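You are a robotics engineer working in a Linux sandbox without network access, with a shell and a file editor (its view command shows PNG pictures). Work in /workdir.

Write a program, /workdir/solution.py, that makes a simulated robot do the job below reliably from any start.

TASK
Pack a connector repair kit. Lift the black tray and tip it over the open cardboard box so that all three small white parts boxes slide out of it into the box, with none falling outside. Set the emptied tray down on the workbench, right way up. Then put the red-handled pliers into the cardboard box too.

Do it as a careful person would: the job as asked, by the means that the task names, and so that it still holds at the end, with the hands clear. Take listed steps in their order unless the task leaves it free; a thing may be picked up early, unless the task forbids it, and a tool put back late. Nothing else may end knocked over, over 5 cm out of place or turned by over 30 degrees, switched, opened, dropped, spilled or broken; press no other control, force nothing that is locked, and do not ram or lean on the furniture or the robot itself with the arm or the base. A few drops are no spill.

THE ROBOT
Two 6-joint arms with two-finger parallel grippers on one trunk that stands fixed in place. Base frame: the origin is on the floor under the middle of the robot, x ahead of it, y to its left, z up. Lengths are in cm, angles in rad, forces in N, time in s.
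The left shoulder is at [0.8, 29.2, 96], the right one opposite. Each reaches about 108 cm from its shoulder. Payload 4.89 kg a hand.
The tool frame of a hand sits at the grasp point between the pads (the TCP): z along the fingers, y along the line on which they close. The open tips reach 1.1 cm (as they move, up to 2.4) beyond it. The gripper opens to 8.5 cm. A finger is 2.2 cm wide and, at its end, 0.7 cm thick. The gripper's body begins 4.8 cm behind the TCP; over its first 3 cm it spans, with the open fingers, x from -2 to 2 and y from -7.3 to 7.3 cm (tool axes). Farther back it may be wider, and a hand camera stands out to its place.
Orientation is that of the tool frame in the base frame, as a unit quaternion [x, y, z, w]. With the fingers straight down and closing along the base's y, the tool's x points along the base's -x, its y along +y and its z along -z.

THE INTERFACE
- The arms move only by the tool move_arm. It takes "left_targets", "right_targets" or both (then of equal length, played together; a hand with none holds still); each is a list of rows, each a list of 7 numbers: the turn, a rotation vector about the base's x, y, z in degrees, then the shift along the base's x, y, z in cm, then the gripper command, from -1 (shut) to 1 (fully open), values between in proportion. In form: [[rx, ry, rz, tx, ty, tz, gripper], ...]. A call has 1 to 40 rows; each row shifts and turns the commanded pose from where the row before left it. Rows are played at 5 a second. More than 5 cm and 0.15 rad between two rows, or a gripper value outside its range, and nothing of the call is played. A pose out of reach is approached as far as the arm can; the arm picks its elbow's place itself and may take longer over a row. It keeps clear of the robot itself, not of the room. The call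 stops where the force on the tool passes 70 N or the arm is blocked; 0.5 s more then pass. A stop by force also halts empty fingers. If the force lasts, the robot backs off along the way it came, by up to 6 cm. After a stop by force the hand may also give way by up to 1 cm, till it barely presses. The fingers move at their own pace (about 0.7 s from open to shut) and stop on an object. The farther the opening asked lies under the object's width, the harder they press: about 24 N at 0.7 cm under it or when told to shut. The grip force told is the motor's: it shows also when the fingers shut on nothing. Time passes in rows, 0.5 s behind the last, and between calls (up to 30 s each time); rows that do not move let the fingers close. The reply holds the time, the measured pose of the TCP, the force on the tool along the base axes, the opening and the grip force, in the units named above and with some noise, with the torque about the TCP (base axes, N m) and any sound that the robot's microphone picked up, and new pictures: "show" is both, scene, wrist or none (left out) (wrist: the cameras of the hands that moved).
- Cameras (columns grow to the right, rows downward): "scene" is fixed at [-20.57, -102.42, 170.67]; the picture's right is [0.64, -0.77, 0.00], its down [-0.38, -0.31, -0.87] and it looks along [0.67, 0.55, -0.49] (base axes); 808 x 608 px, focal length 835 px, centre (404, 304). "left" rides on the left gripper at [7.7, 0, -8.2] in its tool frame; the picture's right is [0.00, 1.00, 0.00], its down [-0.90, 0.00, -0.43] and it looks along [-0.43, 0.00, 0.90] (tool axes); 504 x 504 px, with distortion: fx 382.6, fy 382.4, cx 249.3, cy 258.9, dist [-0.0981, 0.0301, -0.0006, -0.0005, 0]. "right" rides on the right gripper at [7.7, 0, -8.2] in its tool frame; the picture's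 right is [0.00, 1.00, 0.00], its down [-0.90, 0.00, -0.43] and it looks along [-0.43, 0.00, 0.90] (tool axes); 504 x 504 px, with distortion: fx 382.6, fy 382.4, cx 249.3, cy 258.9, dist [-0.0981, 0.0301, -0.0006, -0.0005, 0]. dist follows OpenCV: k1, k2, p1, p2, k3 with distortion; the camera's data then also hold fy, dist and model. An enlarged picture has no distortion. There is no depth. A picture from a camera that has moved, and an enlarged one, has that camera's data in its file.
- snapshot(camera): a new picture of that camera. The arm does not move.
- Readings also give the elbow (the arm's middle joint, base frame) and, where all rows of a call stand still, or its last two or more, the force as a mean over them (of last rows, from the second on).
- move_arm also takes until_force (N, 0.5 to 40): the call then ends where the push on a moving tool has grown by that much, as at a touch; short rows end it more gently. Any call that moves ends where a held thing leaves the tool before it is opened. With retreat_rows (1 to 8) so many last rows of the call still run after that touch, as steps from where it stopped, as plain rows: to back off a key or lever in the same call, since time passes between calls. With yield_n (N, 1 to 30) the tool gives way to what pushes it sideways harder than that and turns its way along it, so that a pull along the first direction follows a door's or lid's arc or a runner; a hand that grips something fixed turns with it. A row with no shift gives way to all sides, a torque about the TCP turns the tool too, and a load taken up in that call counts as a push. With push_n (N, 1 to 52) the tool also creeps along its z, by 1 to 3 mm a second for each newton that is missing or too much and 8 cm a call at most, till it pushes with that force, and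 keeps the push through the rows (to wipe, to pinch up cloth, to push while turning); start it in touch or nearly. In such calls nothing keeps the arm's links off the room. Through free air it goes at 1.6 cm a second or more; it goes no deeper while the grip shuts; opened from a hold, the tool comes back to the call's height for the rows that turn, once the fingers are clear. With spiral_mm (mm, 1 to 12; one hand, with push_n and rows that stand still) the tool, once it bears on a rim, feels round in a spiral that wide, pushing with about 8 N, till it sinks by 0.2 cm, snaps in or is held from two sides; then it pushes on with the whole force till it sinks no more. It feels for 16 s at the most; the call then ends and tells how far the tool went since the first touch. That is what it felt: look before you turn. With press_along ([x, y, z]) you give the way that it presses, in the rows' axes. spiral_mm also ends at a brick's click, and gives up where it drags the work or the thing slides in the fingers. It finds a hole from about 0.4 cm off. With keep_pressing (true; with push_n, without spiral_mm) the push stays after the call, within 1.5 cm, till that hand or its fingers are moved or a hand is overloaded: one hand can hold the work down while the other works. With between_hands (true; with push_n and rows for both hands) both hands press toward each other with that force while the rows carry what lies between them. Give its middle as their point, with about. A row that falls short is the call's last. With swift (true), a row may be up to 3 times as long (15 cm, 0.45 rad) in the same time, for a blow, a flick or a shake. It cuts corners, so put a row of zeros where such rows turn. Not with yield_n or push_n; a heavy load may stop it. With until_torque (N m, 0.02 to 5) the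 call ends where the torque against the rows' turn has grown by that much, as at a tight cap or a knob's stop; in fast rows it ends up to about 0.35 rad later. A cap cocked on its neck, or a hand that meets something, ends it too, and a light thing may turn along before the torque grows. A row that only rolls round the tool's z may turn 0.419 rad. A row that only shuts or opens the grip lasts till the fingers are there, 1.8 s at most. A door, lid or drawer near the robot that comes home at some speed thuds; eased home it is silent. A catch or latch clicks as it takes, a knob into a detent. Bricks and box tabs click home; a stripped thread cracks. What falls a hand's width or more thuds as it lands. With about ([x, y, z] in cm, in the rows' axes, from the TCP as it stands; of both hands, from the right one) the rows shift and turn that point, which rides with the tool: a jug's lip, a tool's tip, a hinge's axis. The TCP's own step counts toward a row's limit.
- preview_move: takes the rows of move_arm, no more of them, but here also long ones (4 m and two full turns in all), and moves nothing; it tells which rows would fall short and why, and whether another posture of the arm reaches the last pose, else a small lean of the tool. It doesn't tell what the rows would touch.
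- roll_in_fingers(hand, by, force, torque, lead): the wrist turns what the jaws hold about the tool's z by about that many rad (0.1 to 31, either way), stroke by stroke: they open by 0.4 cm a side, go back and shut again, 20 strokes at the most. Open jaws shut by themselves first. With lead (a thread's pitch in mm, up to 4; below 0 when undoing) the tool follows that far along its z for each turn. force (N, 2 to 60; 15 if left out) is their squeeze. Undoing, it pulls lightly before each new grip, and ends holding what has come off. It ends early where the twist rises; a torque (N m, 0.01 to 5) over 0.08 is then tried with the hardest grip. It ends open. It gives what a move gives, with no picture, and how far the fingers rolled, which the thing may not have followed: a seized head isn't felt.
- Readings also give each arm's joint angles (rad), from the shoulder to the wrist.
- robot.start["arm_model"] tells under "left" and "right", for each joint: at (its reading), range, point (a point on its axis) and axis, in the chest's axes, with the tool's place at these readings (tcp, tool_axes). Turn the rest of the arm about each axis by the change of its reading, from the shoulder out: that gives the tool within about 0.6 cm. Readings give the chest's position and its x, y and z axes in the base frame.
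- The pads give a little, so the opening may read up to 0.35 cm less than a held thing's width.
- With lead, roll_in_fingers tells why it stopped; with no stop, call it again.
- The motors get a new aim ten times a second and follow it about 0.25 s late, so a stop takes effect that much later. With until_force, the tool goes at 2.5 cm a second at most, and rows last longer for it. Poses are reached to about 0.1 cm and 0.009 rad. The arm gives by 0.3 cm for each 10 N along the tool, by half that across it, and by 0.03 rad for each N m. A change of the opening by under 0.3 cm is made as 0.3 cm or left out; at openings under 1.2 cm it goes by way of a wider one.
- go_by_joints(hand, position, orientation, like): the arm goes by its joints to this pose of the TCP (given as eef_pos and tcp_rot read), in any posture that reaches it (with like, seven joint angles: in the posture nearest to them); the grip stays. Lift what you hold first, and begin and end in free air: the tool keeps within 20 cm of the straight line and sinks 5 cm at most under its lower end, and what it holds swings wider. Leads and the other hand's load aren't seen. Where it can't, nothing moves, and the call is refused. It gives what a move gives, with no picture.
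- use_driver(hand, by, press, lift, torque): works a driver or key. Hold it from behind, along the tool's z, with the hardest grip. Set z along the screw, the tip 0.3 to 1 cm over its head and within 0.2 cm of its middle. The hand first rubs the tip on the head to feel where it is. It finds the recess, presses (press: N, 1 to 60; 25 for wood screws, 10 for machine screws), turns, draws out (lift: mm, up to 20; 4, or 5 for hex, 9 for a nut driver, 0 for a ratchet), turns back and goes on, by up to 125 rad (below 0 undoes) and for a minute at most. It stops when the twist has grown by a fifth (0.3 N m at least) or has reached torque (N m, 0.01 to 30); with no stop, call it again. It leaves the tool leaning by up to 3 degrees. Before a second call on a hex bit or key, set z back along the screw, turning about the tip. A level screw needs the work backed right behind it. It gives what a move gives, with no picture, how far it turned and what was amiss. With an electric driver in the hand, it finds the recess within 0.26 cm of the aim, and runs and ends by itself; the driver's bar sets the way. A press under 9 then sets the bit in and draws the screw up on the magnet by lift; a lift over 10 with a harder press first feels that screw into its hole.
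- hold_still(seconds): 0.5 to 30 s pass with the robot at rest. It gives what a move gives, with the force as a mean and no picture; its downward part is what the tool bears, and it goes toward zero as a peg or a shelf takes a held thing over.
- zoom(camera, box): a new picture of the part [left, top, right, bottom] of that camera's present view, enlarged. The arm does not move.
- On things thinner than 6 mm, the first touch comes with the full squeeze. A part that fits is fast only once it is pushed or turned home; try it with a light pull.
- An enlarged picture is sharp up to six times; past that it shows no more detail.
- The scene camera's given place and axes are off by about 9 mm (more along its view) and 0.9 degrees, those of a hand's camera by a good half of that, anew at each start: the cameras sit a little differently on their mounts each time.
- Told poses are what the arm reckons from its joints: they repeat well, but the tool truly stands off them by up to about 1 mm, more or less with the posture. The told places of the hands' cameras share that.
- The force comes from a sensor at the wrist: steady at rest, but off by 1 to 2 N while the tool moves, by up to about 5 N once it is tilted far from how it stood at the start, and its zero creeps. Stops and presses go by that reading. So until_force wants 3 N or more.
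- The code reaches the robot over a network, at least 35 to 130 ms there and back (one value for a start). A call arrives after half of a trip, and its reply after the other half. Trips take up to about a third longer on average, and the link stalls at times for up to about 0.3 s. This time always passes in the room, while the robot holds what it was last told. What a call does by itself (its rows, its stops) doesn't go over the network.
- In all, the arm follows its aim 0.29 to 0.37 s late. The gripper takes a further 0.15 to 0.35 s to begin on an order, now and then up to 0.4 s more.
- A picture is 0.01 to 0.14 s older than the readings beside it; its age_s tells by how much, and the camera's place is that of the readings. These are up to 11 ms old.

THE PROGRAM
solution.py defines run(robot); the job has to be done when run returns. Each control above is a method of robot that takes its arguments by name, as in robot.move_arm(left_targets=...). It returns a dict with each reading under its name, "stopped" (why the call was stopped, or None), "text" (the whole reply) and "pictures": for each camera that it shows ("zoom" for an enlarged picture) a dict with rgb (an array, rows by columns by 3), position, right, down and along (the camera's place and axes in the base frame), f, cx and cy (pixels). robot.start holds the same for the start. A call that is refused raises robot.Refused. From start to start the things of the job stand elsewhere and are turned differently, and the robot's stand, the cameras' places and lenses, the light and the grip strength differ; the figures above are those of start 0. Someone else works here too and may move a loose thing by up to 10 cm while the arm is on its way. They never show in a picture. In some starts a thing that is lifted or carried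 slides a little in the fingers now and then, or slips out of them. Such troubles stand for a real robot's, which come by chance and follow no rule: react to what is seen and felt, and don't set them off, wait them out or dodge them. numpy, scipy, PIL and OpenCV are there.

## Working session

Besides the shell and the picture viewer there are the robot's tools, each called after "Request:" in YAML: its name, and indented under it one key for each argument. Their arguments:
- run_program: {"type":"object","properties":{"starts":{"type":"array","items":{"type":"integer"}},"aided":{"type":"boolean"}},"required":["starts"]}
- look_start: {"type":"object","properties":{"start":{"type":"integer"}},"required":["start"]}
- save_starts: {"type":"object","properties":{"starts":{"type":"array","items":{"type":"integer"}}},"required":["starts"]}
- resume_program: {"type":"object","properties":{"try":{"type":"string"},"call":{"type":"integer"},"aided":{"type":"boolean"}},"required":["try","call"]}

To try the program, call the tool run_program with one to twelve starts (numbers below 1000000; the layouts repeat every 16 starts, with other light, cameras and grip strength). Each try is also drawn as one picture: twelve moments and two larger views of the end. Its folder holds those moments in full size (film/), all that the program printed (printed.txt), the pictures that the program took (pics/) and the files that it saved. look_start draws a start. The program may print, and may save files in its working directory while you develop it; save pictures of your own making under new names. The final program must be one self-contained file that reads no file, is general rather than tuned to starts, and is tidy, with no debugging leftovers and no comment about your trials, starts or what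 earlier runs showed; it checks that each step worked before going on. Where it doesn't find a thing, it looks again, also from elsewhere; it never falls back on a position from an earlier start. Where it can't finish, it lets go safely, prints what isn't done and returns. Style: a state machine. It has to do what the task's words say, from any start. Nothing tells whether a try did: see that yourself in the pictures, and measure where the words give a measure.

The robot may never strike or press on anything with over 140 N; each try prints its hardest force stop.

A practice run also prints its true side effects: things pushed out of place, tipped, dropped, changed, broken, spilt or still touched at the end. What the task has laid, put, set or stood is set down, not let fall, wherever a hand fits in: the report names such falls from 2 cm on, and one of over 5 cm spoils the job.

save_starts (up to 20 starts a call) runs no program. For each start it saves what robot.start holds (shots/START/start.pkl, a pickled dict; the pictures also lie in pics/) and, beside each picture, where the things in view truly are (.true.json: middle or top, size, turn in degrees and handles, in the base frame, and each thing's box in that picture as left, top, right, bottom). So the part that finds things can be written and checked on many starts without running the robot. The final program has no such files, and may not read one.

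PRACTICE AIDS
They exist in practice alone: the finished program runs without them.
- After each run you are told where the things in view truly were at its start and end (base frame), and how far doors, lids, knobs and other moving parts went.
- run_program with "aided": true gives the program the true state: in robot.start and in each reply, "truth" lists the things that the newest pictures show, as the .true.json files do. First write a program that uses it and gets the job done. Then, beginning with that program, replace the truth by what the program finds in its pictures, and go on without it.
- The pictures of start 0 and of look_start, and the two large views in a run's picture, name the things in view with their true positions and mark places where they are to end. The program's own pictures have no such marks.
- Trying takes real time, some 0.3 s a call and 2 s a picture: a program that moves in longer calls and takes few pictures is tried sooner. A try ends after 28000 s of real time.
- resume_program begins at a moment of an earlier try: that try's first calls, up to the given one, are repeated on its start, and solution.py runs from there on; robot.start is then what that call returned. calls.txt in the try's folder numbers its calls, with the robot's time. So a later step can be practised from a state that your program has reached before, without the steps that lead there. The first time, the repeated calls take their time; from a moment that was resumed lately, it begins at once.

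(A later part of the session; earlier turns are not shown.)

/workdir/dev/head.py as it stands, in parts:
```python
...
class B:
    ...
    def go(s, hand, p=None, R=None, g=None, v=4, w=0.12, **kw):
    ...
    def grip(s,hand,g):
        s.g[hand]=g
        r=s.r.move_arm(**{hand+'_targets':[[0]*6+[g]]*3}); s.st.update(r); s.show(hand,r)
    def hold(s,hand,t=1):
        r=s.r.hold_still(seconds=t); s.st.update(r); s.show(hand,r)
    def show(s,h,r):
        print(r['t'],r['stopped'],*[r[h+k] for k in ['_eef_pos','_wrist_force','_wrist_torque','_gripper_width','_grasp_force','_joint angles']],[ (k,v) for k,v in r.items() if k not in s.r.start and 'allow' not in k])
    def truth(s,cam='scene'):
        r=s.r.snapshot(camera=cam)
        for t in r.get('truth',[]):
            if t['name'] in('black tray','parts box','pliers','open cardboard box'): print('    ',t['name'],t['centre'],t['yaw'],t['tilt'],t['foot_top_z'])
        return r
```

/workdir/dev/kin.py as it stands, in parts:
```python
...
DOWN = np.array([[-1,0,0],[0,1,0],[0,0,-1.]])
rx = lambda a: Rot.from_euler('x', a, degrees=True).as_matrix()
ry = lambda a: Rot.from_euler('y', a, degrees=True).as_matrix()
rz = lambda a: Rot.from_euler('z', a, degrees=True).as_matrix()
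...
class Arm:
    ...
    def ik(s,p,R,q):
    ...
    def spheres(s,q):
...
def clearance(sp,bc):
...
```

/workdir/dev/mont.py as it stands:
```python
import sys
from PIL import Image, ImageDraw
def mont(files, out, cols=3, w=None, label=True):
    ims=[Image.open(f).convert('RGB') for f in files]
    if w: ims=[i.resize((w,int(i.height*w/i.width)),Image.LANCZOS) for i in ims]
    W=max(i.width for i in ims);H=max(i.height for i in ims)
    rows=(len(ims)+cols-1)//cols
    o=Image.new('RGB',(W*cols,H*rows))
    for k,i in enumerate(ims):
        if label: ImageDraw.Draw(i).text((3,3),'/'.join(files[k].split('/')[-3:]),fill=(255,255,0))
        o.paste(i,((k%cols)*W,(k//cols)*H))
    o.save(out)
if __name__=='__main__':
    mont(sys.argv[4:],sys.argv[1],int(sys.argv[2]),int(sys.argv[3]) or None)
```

```bash
cd /workdir/dev; cat > e2.py <<'EOF'
from kin import *
L=Arm('left')
def traysph(p,Rt):
    out=[]
    for x in np.linspace(-15,0,8):
        for y in np.linspace(-11.4,11.4,9):
            for z in (0,-3): out.append(('tray',p+Rt@[x,y,z],1.0*0))
    return out
for bc in [(78.5,-5),(73.5,0),(83.5,-10)]:
  for psi in [0,-30,-45,-60,-75,-90]:
    for lean in [0,-30]:
      res=[]
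      for lipdx in [-2,0,2,4]:
        th=110
        q=np.array([0.2,0.5,1.6,3.5,1.57+np.radians(psi)*0.7,1.5])
        for lipz in np.arange(86,110,1.):
            Rt=rz(psi)@ry(-th)
            R=Rt@rx(-lean)@rz(90)@DOWN
            lip=np.array([bc[0],bc[1],lipz])+rz(psi)@[lipdx,0,0]; p=lip-Rt@np.array([-14.7,0,0])
            q,e=L.ik(p,R,q)
            d,n=clearance(L.spheres(q)+traysph(p,Rt),bc)
            if d>2.5: break
        res.append(f'{lipdx}:{lipz:.0f} {n:9s} {e:.0f}')
      print(bc,psi,lean,' | '.join(res),np.round(q,1))
EOF
python3 e2.py
```

```text
(78.5, -5) 0 0 -2:100 w1/near   0 | 0:101 w1/near   0 | 2:102 w1/near   0 | 4:102 fore/near 0 [0.6 1.  1.1 4.1 2.1 1.4]
(78.5, -5) 0 -30 -2:98 w1/near   0 | 0:100 fore/near 2 | 2:107 fore/near 10 | 4:109 w1/near   16 [0.7 1.6 0.  3.5 2.7 1.1]
(78.5, -5) -30 0 -2:91 tray/l    0 | 0:98 w1/near   0 | 2:100 w1/near   0 | 4:102 w2/near   0 [0.4 0.9 1.3 4.1 1.4 1.6]
(78.5, -5) -30 -30 -2:99 w1/near   0 | 0:100 w1/near   0 | 2:101 w1/near   0 | 4:101 w1/near   0 [0.6 1.  1.1 4.  2.1 1.6]
(78.5, -5) -45 0 -2:96 w2/l      0 | 0:100 w2/l      0 | 2:103 w2/l      0 | 4:104 w2/l      0 [0.3 0.9 1.3 4.1 1.1 1.8]
(78.5, -5) -45 -30 -2:93 tray/near 0 | 0:98 w1/near   0 | 2:100 w1/near   0 | 4:101 w1/near   0 [0.5 0.9 1.3 4.1 1.8 1.7]
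(78.5, -5) -60 0 -2:94 tray/near 0 | 0:95 w2/l      0 | 2:98 w1/l      0 | 4:101 w2/l      0 [0.2 1.  1.1 4.2 0.8 1.9]
(78.5, -5) -60 -30 -2:94 w2/near   0 | 0:97 w1/near   0 | 2:99 w1/near   0 | 4:100 w2/near   0 [0.4 0.9 1.3 4.1 1.5 1.8]
(78.5, -5) -75 0 -2:94 tray/near 0 | 0:94 tray/far  0 | 2:94 tray/far  0 | 4:96 w2/l      0 [0.2 1.2 0.8 4.3 0.5 2.2]
(78.5, -5) -75 -30 -2:95 w2/l      0 | 0:99 w2/l      0 | 2:101 w2/l      0 | 4:103 w2/l      0 [0.3 0.9 1.3 4.1 1.1 1.9]
(78.5, -5) -90 0 -2:95 w3/l      9 | 0:97 w2/l      10 | 2:101 w2/l      12 | 4:106 w2/l      15 [0.1 1.6 0.  3.9 0.4 2.6]
(78.5, -5) -90 -30 -2:94 tray/near 0 | 0:94 tray/near 0 | 2:96 w2/l      0 | 4:100 w2/l      0 [0.2 1.  1.1 4.1 0.8 2.1]
(73.5, 0) 0 0 -2:100 w1/near   0 | 0:101 w1/near   0 | 2:102 w1/near   0 | 4:102 w1/near   0 [0.5 0.9 1.4 4.2 2.1 1.4]
(73.5, 0) 0 -30 -2:98 w1/near   0 | 0:99 w1/near   0 | 2:99 w1/near   0 | 4:99 w2/near   0 [0.7 1.2 0.7 4.2 2.7 1.1]
(73.5, 0) -30 0 -2:91 w2/near   0 | 0:97 w1/near   0 | 2:100 w1/near   0 | 4:103 w2/near   0 [0.3 0.8 1.6 4.3 1.4 1.6]
(73.5, 0) -30 -30 -2:99 w1/near   0 | 0:100 w1/near   0 | 2:101 w1/near   0 | 4:101 w1/near   0 [0.5 0.9 1.4 4.2 2.1 1.6]
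(73.5, 0) -45 0 -2:96 w2/l      0 | 0:100 w2/l      0 | 2:103 w2/l      0 | 4:104 w2/l      0 [0.2 0.8 1.5 4.3 1.  1.8]
(73.5, 0) -45 -30 -2:93 tray/near 0 | 0:97 w1/near   0 | 2:100 w1/near   0 | 4:101 w1/near   0 [0.4 0.8 1.5 4.2 1.8 1.7]
(73.5, 0) -60 0 -2:94 tray/near 0 | 0:94 w2/l      0 | 2:97 w2/l      0 | 4:100 w2/l      0 [0.1 0.9 1.4 4.4 0.7 2. ]
(73.5, 0) -60 -30 -2:94 w2/near   0 | 0:97 w1/near   0 | 2:99 w2/near   0 | 4:101 w2/near   0 [0.3 0.8 1.6 4.3 1.4 1.8]
(73.5, 0) -75 0 -2:94 tray/near 0 | 0:94 tray/far  0 | 2:94 tray/far  0 | 4:95 w2/l      0 [0.1 1.1 1.1 4.6 0.5 2.3]
(73.5, 0) -75 -30 -2:95 w2/l      0 | 0:98 w2/l      0 | 2:101 w2/l      0 | 4:102 w2/l      0 [0.2 0.8 1.6 4.3 1.1 1.9]
(73.5, 0) -90 0 -2:94 tray/far  5 | 0:94 tray/far  4 | 2:94 tray/far  3 | 4:94 tray/far  1 [0.1 1.3 0.6 4.8 0.4 2.9]
(73.5, 0) -90 -30 -2:94 tray/far  0 | 0:94 tray/far  0 | 2:96 w2/l      0 | 4:99 w2/l      0 [0.1 0.9 1.4 4.3 0.7 2.1]
(83.5, -10) 0 0 -2:101 w1/near   0 | 0:101 w1/near   0 | 2:102 w1/near   0 | 4:102 fore/near 0 [0.6 1.2 0.6 3.9 2.1 1.3]
(83.5, -10) 0 -30 -2:109 w1/near   27 | 0:109 w1/near   30 | 2:109 w1/near   33 | 4:109 w3/near   36 [0.7 1.7 0.  3.3 2.7 1.2]
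(83.5, -10) -30 0 -2:91 tray/l    0 | 0:98 w1/near   0 | 2:101 w1/near   0 | 4:102 w2/near   0 [0.4 1.1 1.  4.  1.5 1.6]
(83.5, -10) -30 -30 -2:100 w1/near   0 | 0:100 w1/near   0 | 2:101 w1/near   0 | 4:101 w1/near   0 [0.6 1.2 0.7 3.8 2.2 1.5]
(83.5, -10) -45 0 -2:96 w2/near   0 | 0:100 w2/l      0 | 2:103 w2/l      0 | 4:104 w2/l      0 [0.3 1.1 0.9 4.  1.1 1.7]
(83.5, -10) -45 -30 -2:93 tray/near 0 | 0:98 w1/near   0 | 2:100 w1/near   0 | 4:101 w1/near   0 [0.5 1.1 0.9 3.9 1.8 1.7]
(83.5, -10) -60 0 -2:94 tray/near 0 | 0:95 w2/l      0 | 2:98 w1/l      0 | 4:101 w2/l      0 [0.3 1.2 0.7 4.  0.8 1.9]
(83.5, -10) -60 -30 -2:94 w2/near   0 | 0:97 w1/near   0 | 2:99 w1/near   0 | 4:101 w2/near   0 [0.4 1.  1.  4.  1.5 1.8]
(83.5, -10) -75 0 -2:94 tray/near 0 | 0:94 tray/far  0 | 2:94 tray/far  0 | 4:99 w2/l      3 [0.2 1.6 0.  3.8 0.6 2.1]
(83.5, -10) -75 -30 -2:95 w2/l      0 | 0:99 w2/l      0 | 2:101 w2/l      0 | 4:103 w2/l      0 [0.3 1.  1.  3.9 1.2 1.9]
(83.5, -10) -90 0 -2:109 w3/l      30 | 0:109 w3/l      31 | 2:109 w3/l      32 | 4:109 w2/l      33 [0.2 1.7 0.  3.6 0.4 2.4]
(83.5, -10) -90 -30 -2:94 tray/near 0 | 0:94 tray/near 0 | 2:97 w1/l      0 | 4:100 w2/l      0 [0.3 1.2 0.8 3.9 0.9 2. ]
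```

```bash
cd /workdir; cat >> dev/head.py <<'EOF'
def path(b,hand,poses,v=4,w=0.12,**kw):
    p0,R0=b.pose(hand); rows=[]; g=b.g[hand]
    for p,R in poses:
        rv = Rot.from_matrix(R@R0.T).as_rotvec(); d = np.array(p)-p0
        n = int(max(1, np.ceil(np.linalg.norm(d)/v), np.ceil(np.linalg.norm(rv)/w)))
        rows+=[[*np.degrees(rv/n), *(d/n), g]]*n; p0,R0=np.array(p),R
    while rows:
        r=b.r.move_arm(**{hand+'_targets':rows[:40]},**kw); rows=rows[40:]; b.st.update(r); b.show(hand,r)
        if r['stopped']: break
def lookat(hand,cam,target,up=(0,0,1)):
    a=np.array(target,float)-cam; a/=np.linalg.norm(a); r=np.cross(a,up); r/=np.linalg.norm(r); d=np.cross(a,r)
    C=np.array([[0,1,0],[-0.9026,0,-0.4305],[-0.4305,0,0.9026]]).T
    R=np.array([r,d,a]).T@C.T
    return np.array(cam)-R@[7.7,0,-8.2],R
import builtins
_f=open('log.txt','w')
def print(*a): builtins.print(*a,file=_f,flush=True)
EOF
cp dev/head.py solution.py; cat >> solution.py <<'EOF'
def run(robot):
    b=B(robot); tr={t['name']:t for t in robot.start['truth']}; c=np.array(tr['black tray']['centre']); bc=np.array(tr['open cardboard box']['centre'])+[-0.4,-0.2,0]
    G=rz(90)@DOWN
    x=c[0]+7.4
    b.go('right',[bc[0]-3,bc[1]-32,112],rz(90)@ry(-15)@DOWN,g=1); b.truth('right')
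    b.go('left',[x,c[1],95],G,g=-0.4)
    b.go('left',[x,c[1],81],G)
    b.go('left',[x,c[1],75],G,v=0.5,until_force=4)
    b.go('left',b.pose('left')[0]+[0,0,0.4],G)
    b.grip('left',-1); b.hold('left')
    p0=b.pose('left')[0]
    lip=np.array([c[0]-7.3,c[1],78]); off=p0-lip
    def pose(l,th): return np.array(l)+ry(-th)@off, ry(-th)@G
    path(b,'left',[pose(lip+[0,0,5],0)],v=1.5)
    path(b,'left',[pose(lip+[-3,0,20],0)],v=3)
    b.truth('left')
    path(b,'left',[pose(lip+[-3,0,20]+(np.array([bc[0]-6,bc[1],99])-lip-[-3,0,20])*t,40*t) for t in np.linspace(0,1,12)[1:]],v=3)
    b.truth('left'); b.truth('right')
    path(b,'left',[pose([bc[0]-6+9*t,bc[1],99+3*t],40+50*t) for t in np.linspace(0,1,12)[1:]],v=3)
    b.truth('left'); b.truth('right');b.truth()
    for th in [95,99,102,105,108,112]:
        path(b,'left',[pose([bc[0]+3,bc[1],102],th)],w=0.03); print(th); b.truth('right')
    b.hold('left');b.truth('left');b.truth()
    path(b,'left',[pose([bc[0]-6+9*t,bc[1],99+3*t],40+50*t) for t in np.linspace(1,0,12)],v=3)
    path(b,'left',[pose(lip+[-3,0,20]+(np.array([bc[0]-6,bc[1],99])-lip-[-3,0,20])*t,40*t) for t in np.linspace(1,0,12)[1:]],v=3)
    b.hold('left');b.truth('left')
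    path(b,'left',[pose(lip+[0,0,2],0)],v=3)
    b.go('left',b.pose('left')[0]+[0,0,-4],G,v=0.5,until_force=3)
    b.grip('left',-0.4)
    b.go('left',b.pose('left')[0]+[-3,0,18],G,v=3); b.truth()
    b.go('right',[bc[0]-3,bc[1]-5,108],rz(0)@ry(-15)@DOWN,g=1); b.truth('right')
EOF
```

```text
(no output)
```

Request:
run_program:
  starts: [3]
  aided: true

```text
start 3: the program ran to its end; ended at 58 s after 44 calls; force stops 0; side effects: none; picture: runs/004_start3/film.png
truly, at the start (base frame, cm): black tray middle [77.0, 30.0, 76.5], turned -90.0 degrees; open cardboard box middle [78.7, -5.2, 83.0], turned -90.0 degrees; parts box middle [77.0, 36.5, 77.1], turned 0.0 degrees; parts box middle [77.0, 30.0, 77.1], turned 0.0 degrees; parts box middle [77.0, 23.5, 77.1], turned 0.0 degrees; workbench top [77.5, -27.0, 75.0], turned -90.0 degrees; pliers middle [68.0, -52.0, 75.8], turned 114.0 degrees
truly, at the end (base frame, cm): black tray middle [77.0, 29.9, 76.5], turned -90.0 degrees; open cardboard box middle [78.8, -5.2, 83.0], turned -90.0 degrees; parts box middle [77.0, 1.7, 77.3], turned 171.0 degrees; parts box middle [76.2, -4.0, 77.3], turned 167.0 degrees; parts box middle [76.0, -11.7, 77.3], turned -178.0 degrees; workbench top [77.5, -27.0, 75.0], turned -90.0 degrees; pliers middle [68.0, -52.0, 75.8], turned 114.0 degrees; empty curing fixture middle [97.5, 38.4, 77.3], turned -90.0 degrees; lapping pad middle [98.0, 22.5, 75.2], turned -90.0 degrees; ferrule polisher power switch middle [104.9, 18.5, 78.4], turned to -0.0 degrees (shut 0.0, open 48.0); water spray bottle trigger middle [103.5, -22.5, 93.0], turned to -0.0 degrees (shut 0.0, open 20.0); lapping pad middle [98.0, 8.0, 75.2], turned -70.0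 degrees; temperature controller heat dial middle [114.8, 32.6, 79.6], turned to 80.0 degrees (shut 0.0, open 240.0); ferrule polisher start button middle [105.6, 7.2, 79.2], slid to -0.0 (shut 0.0, open 0.3); sponge middle [95.5, -18.8, 76.6]; polishing jig middle [98.5, -7.5, 76.8], turned -90.0 degrees
truly, parts that move: water spray bottle trigger turns from 0 (shut) to 20 (open) degrees: -0 at the start, -0 to -0 on the way, -0 at the end; ferrule polisher power switch turns from 0 (shut) to 48 (open) degrees: -0 at the start, -0 to -0 on the way, -0 at the end; temperature controller heat dial turns from 0 (shut) to 240 (open) degrees: 80 at the start, 80 to 80 on the way, 80 at the end; temperature controller heater switch turns from 0 (shut) to 48 (open) degrees: -0 at the start, -0 to -0 on the way, -0 at the end; temperature controller power switch turns from 0 (shut) to 48 (open) degrees: -0 at the start, -0 to -0 on the way, -0 at the end; ferrule polisher time dial turns from 0 (shut) to 160 (open) degrees: 0 at the start, 0 to 0 on the way, 0 at the end; polisher platen turns from 0 (shut) to 360 (open) degrees: -0 at the start, -0 to -0 on the way, -0 at the end; ferrule polisher start button slides from 0 (shut) to 3 (open) mm: -0 at the start, -0 to -0 on the way, -0 at the end
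```

```bash
cd /workdir/runs; d=$(ls -d * | tail -1); echo $d; cat $d/log.txt | grep -v -e pliers -e cardboard | cut -c1-170 | tail -75; ls $d/pics/*.png
```

```text
004_start3
     parts box [82.1, 1.0, 105.8] -68.0 90 [102.1, 109.6]
     parts box [82.2, -5.4, 105.8] -69.0 90 [102.1, 109.6]
     parts box [82.2, -11.9, 105.8] -69.0 90 [102.0, 109.6]
     black tray [82.8, -5.4, 109.3] -89.0 90 [101.7, 116.8]
     parts box [82.1, 1.0, 105.8] -65.0 90 [102.1, 109.6]
     parts box [82.2, -5.4, 105.8] -65.0 90 [102.1, 109.6]
     parts box [82.2, -11.9, 105.8] -66.0 90 [102.0, 109.6]
     black tray [82.8, -5.4, 109.3] -89.0 90 [101.7, 116.8]
     parts box [82.1, 1.0, 105.8] -61.0 90 [102.1, 109.6]
     parts box [82.2, -5.4, 105.8] -62.0 90 [102.1, 109.6]
     parts box [82.2, -11.9, 105.8] -62.0 90 [102.0, 109.6]
28.8 None [79.8, -5.42, 116.66] [-3.9, -0.6, -3.0] [0.07, 0.0, 0.08] 0.28 26.6 [0.565, 0.904, 0.0, 1.134, 3.714, 2.133, 1.518] []
95
     black tray [82.1, -5.5, 109.4] -90.0 95 [101.8, 117.1]
     parts box [81.8, 0.9, 105.9] 178.0 95 [102.0, 109.8]
     parts box [81.8, -5.6, 106.0] 178.0 95 [102.1, 109.9]
     parts box [81.8, -12.1, 106.0] 178.0 95 [102.1, 109.9]
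30.0 None [78.79, -5.37, 116.55] [-4.7, -1.0, -3.2] [0.07, 0.05, 0.13] 0.28 26.0 [0.571, 0.929, 0.0, 1.136, 3.822, 2.129, 1.473] []
99
     black tray [81.6, -5.5, 109.5] -90.0 99 [101.8, 117.2]
     parts box [81.6, 0.9, 106.0] 179.0 99 [102.0, 109.9]
     parts box [81.5, -5.5, 106.0] 179.0 99 [102.0, 110.0]
     parts box [81.5, -12.0, 106.0] 179.0 99 [102.0, 110.0]
31.1 None [78.05, -5.33, 116.25] [-4.3, -0.8, -3.6] [0.08, 0.03, 0.11] 0.28 26.7 [0.576, 0.955, 0.0, 1.126, 3.904, 2.135, 1.431] []
102
     black tray [81.2, -5.4, 109.4] -90.0 102 [101.7, 117.1]
     parts box [80.7, 1.0, 105.9] -179.0 111 [101.7, 110.0]
     parts box [81.1, -5.4, 105.9] -179.0 105 [101.8, 110.0]
     parts box [81.3, -11.9, 105.9] -179.0 102 [101.8, 109.9]
32.1 None [77.26, -5.36, 116.21] [-4.4, -0.8, -2.7] [0.05, -0.03, 0.07] 0.28 25.6 [0.579, 0.972, 0.0, 1.119, 3.976, 2.131, 1.403] [('heard', 'thud, thud, thud')]
105
     black tray [80.8, -5.4, 109.5] -90.0 105 [101.8, 117.2]
     parts box [77.0, 1.7, 77.3] 171.0 180 [75.6, 79.1]
     parts box [76.2, -4.0, 77.3] 167.0 180 [75.6, 79.1]
     parts box [75.4, -12.1, 78.1] 180.0 173 [75.9, 80.3]
33.2 None [76.5, -5.36, 115.98] [-4.3, -0.1, -2.2] [0.08, 0.07, -0.01] 0.28 26.3 [0.583, 0.995, 0.0, 1.112, 4.047, 2.124, 1.372] []
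108
     black tray [80.4, -5.4, 109.5] -90.0 108 [101.8, 117.1]
     parts box [77.0, 1.7, 77.3] 171.0 180 [75.6, 79.1]
     parts box [76.2, -4.0, 77.3] 167.0 180 [75.6, 79.1]
     parts box [76.0, -11.7, 77.3] -178.0 180 [75.6, 79.1]
34.5 None [75.6, -5.36, 115.47] [-4.5, -1.1, -2.7] [0.05, 0.07, 0.13] 0.28 26.1 [0.585, 1.028, 0.0, 1.094, 4.143, 2.105, 1.323] []
112
     black tray [79.9, -5.4, 109.2] -90.0 112 [101.7, 116.8]
     parts box [77.0, 1.7, 77.3] 171.0 180 [75.6, 79.1]
     parts box [76.2, -4.0, 77.3] 167.0 180 [75.6, 79.1]
     parts box [76.0, -11.7, 77.3] -178.0 180 [75.6, 79.1]
36.1 None [75.63, -5.35, 115.49] [-4.7, -0.8, -2.9] [0.05, 0.05, 0.09] 0.28 26.1 [0.585, 1.028, 0.0, 1.094, 4.142, 2.107, 1.323] [('left_mean force', [-4.64, -0.9, -2.65]
     black tray [79.9, -5.4, 109.3] -90.0 112 [101.7, 116.8]
     parts box [77.0, 1.7, 77.3] 171.0 180 [75.6, 79.1]
     parts box [76.2, -4.0, 77.3] 167.0 180 [75.6, 79.1]
     black tray [79.9, -5.4, 109.3] -90.0 112 [101.7, 116.8]
     parts box [77.0, 1.7, 77.3] 171.0 180 [75.6, 79.1]
     parts box [76.2, -4.0, 77.3] 167.0 180 [75.6, 79.1]
     parts box [76.0, -11.7, 77.3] -178.0 180 [75.6, 79.1]
39.8 None [83.37, -5.37, 108.72] [-1.5, -0.2, -0.7] [0.04, -0.19, 0.07] 0.28 26.5 [0.482, 0.778, 0.0, 0.923, 2.344, 1.876, 1.953] []
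44.8 None [81.46, 30.08, 98.18] [0.2, -0.3, -1.8] [0.04, -0.09, -0.02] 0.28 26.9 [-0.021, 0.682, 0.0, 1.056, 1.728, 1.566, 1.546] []
46.4 None [81.49, 30.08, 98.18] [0.4, -0.4, -1.7] [0.07, -0.06, -0.02] 0.28 26.4 [-0.021, 0.682, 0.0, 1.056, 1.73, 1.566, 1.548] [('left_mean force', [0.38, -0.22, -1.82]
     black tray [74.1, 30.0, 96.5] -90.0 0 [94.9, 98.0]
     parts box [77.0, 1.7, 77.3] 171.0 180 [75.6, 79.1]
     parts box [76.2, -4.0, 77.3] 167.0 180 [75.6, 79.1]
     parts box [76.0, -11.7, 77.3] -178.0 180 [75.6, 79.1]
48.6 None [84.44, 30.0, 80.11] [0.0, -0.1, -1.7] [0.04, -0.09, 0.0] 0.28 26.3 [-0.016, 0.902, 0.0, 1.145, 2.047, 1.576, 1.552] []
50.4 stopped in row 6 (left hand): the force on the tool changed by as much as was asked; the commanded pose now lies on the row's line, as far along as the tool got [84.
52.2 None [84.37, 29.93, 78.24] [-0.2, 0.3, -0.1] [-0.04, -0.03, 0.0] 2.6 0.0 [-0.017, 0.925, 0.0, 1.155, 2.08, 1.569, 1.553] [('left_mean force', [-0.15, 0.37, -0.06]), 
54.4 None [81.41, 29.99, 96.22] [0.2, -0.5, -0.6] [0.08, 0.04, -0.01] 2.6 0.1 [-0.019, 0.686, 0.0, 1.103, 1.789, 1.569, 1.552] []
     black tray [77.0, 29.9, 76.5] -90.0 0 [75.0, 78.0]
     parts box [77.0, 1.7, 77.3] 171.0 180 [75.6, 79.1]
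     parts box [76.2, -4.0, 77.3] 167.0 180 [75.6, 79.1]
     parts box [76.0, -11.7, 77.3] -178.0 180 [75.6, 79.1]
58.1 None [75.3, -10.39, 107.95] [-0.6, -0.9, -0.3] [0.11, -0.1, 0.04] 8.52 0.1 [0.274, 0.508, 0.0, 1.173, 1.929, 1.639, 0.264] []
     black tray [77.0, 29.9, 76.5] -90.0 0 [75.0, 78.0]
     parts box [77.0, 1.7, 77.3] 171.0 180 [75.6, 79.1]
     parts box [76.2, -4.0, 77.3] 167.0 180 [75.6, 79.1]
     parts box [76.0, -11.7, 77.3] -178.0 180 [75.6, 79.1]
004_start3/pics/000_left.png
004_start3/pics/000_right.png
004_start3/pics/000_scene.png
004_start3/pics/002_right.png
004_start3/pics/013_left.png
004_start3/pics/016_left.png
004_start3/pics/017_right.png
004_start3/pics/019_left.png
004_start3/pics/020_right.png
004_start3/pics/021_scene.png
004_start3/pics/023_right.png
004_start3/pics/025_right.png
004_start3/pics/027_right.png
004_start3/pics/029_right.png
004_start3/pics/032_right.png
004_start3/pics/034_right.png
004_start3/pics/036_left.png
004_start3/pics/037_scene.png
004_start3/pics/042_left.png
004_start3/pics/048_scene.png
004_start3/pics/050_right.png
```

```bash
cd /workdir; P=runs/004_start3/pics; python3 dev/mont.py /tmp/m.png 4 400 $P/002_right.png $P/013_left.png $P/016_left.png $P/017_right.png $P/020_right.png $P/021_scene.png $P/019_left.png $P/034_right.png $P/036_left.png $P/037_scene.png $P/042_left.png $P/050_right.png
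```

```text
(no output)
```

View /tmp/m.png

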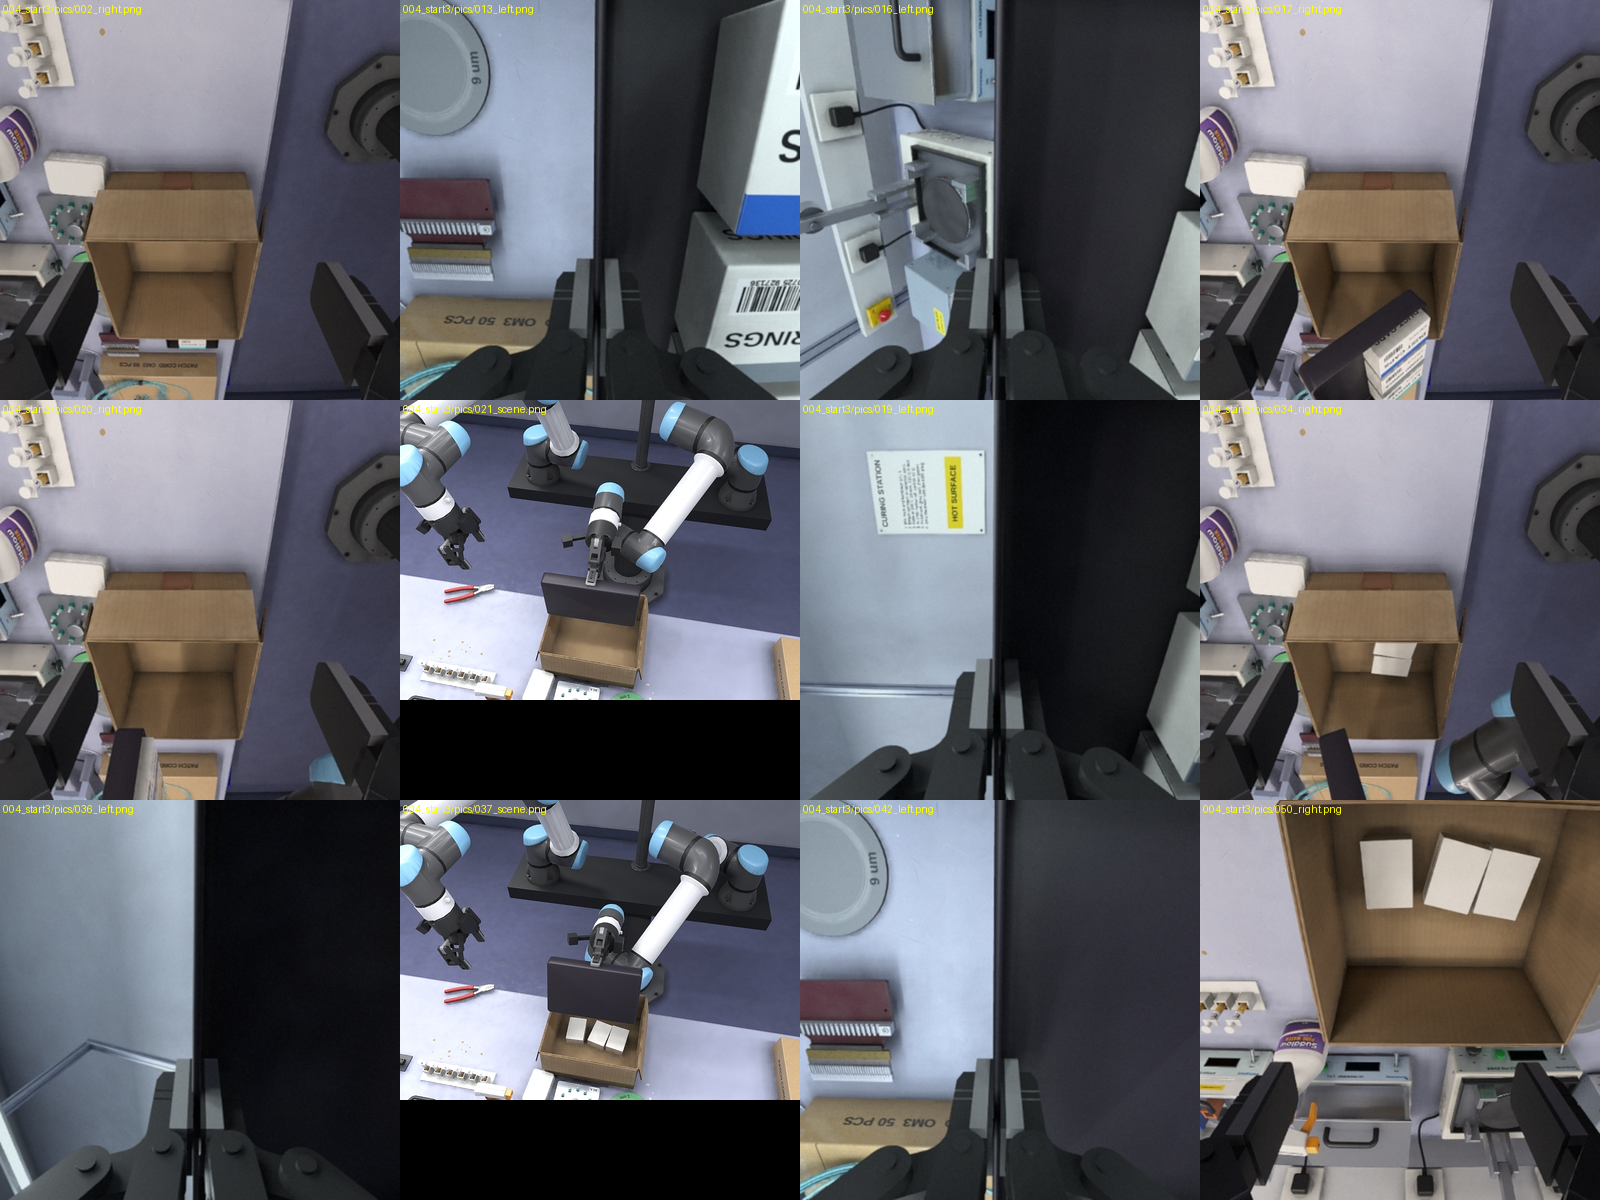

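```bash
cd /workdir; cp dev/head.py solution.py; cat >> solution.py <<'EOF'
def run(robot):
    b=B(robot); tr={t['name']:t for t in robot.start['truth']}
    D=[]
    def snap(name,cam):
        r=robot.snapshot(camera=cam); D.append(dict(name=name,cam=cam,pic=r['pictures'][cam],truth=r['truth'],pose=b.pose(cam),width=b.st[cam+'_gripper_width']))
        for t in r['truth']: tr[t['name']]=t
    b.go('left',[58,22,118],DOWN); snap('surveyL','left')
    b.go('right',[58,-38,118],DOWN); snap('surveyR','right')
    G=rz(90)@DOWN
    c=lambda: np.array(tr['black tray']['centre'])
    b.go('left',c()+[0,-1,28],G); snap('tray_hi','left')
    b.go('left',c()+[6,0,12],G); snap('tray_mid','left')
    b.go('left',c()+[7.4,0,5.5],G,g=-0.3); snap('tray_lo','left')
    b.go('left',c()+[0,0,28],G,g=1)
    bc=np.array(tr['open cardboard box']['centre'])
    b.go('right',[bc[0]-8,bc[1]-10,122],ry(-5)@DOWN); snap('box','right')
    b.go('right',[bc[0]-8,bc[1]-30,118],rz(90)@ry(-5)@DOWN); snap('box_side','right')
    p=np.array(tr['pliers']['centre'])
    b.go('right',p+[-2,0,28],DOWN); snap('pl_hi','right')
    p=np.array(tr['pliers']['centre']); yaw=(tr['pliers']['yaw']+90)%180-90
    b.go('right',p+[0,0,22],rz(yaw)@DOWN)
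    b.go('right',p+[0,0,13],rz(yaw)@DOWN); snap('pl_mid','right')
    b.go('right',p+[0,0,5],rz(yaw)@DOWN); snap('pl_lo','right')
    pickle.dump(D,open('data.pkl','wb'))
EOF
```

```text
(no output)
```

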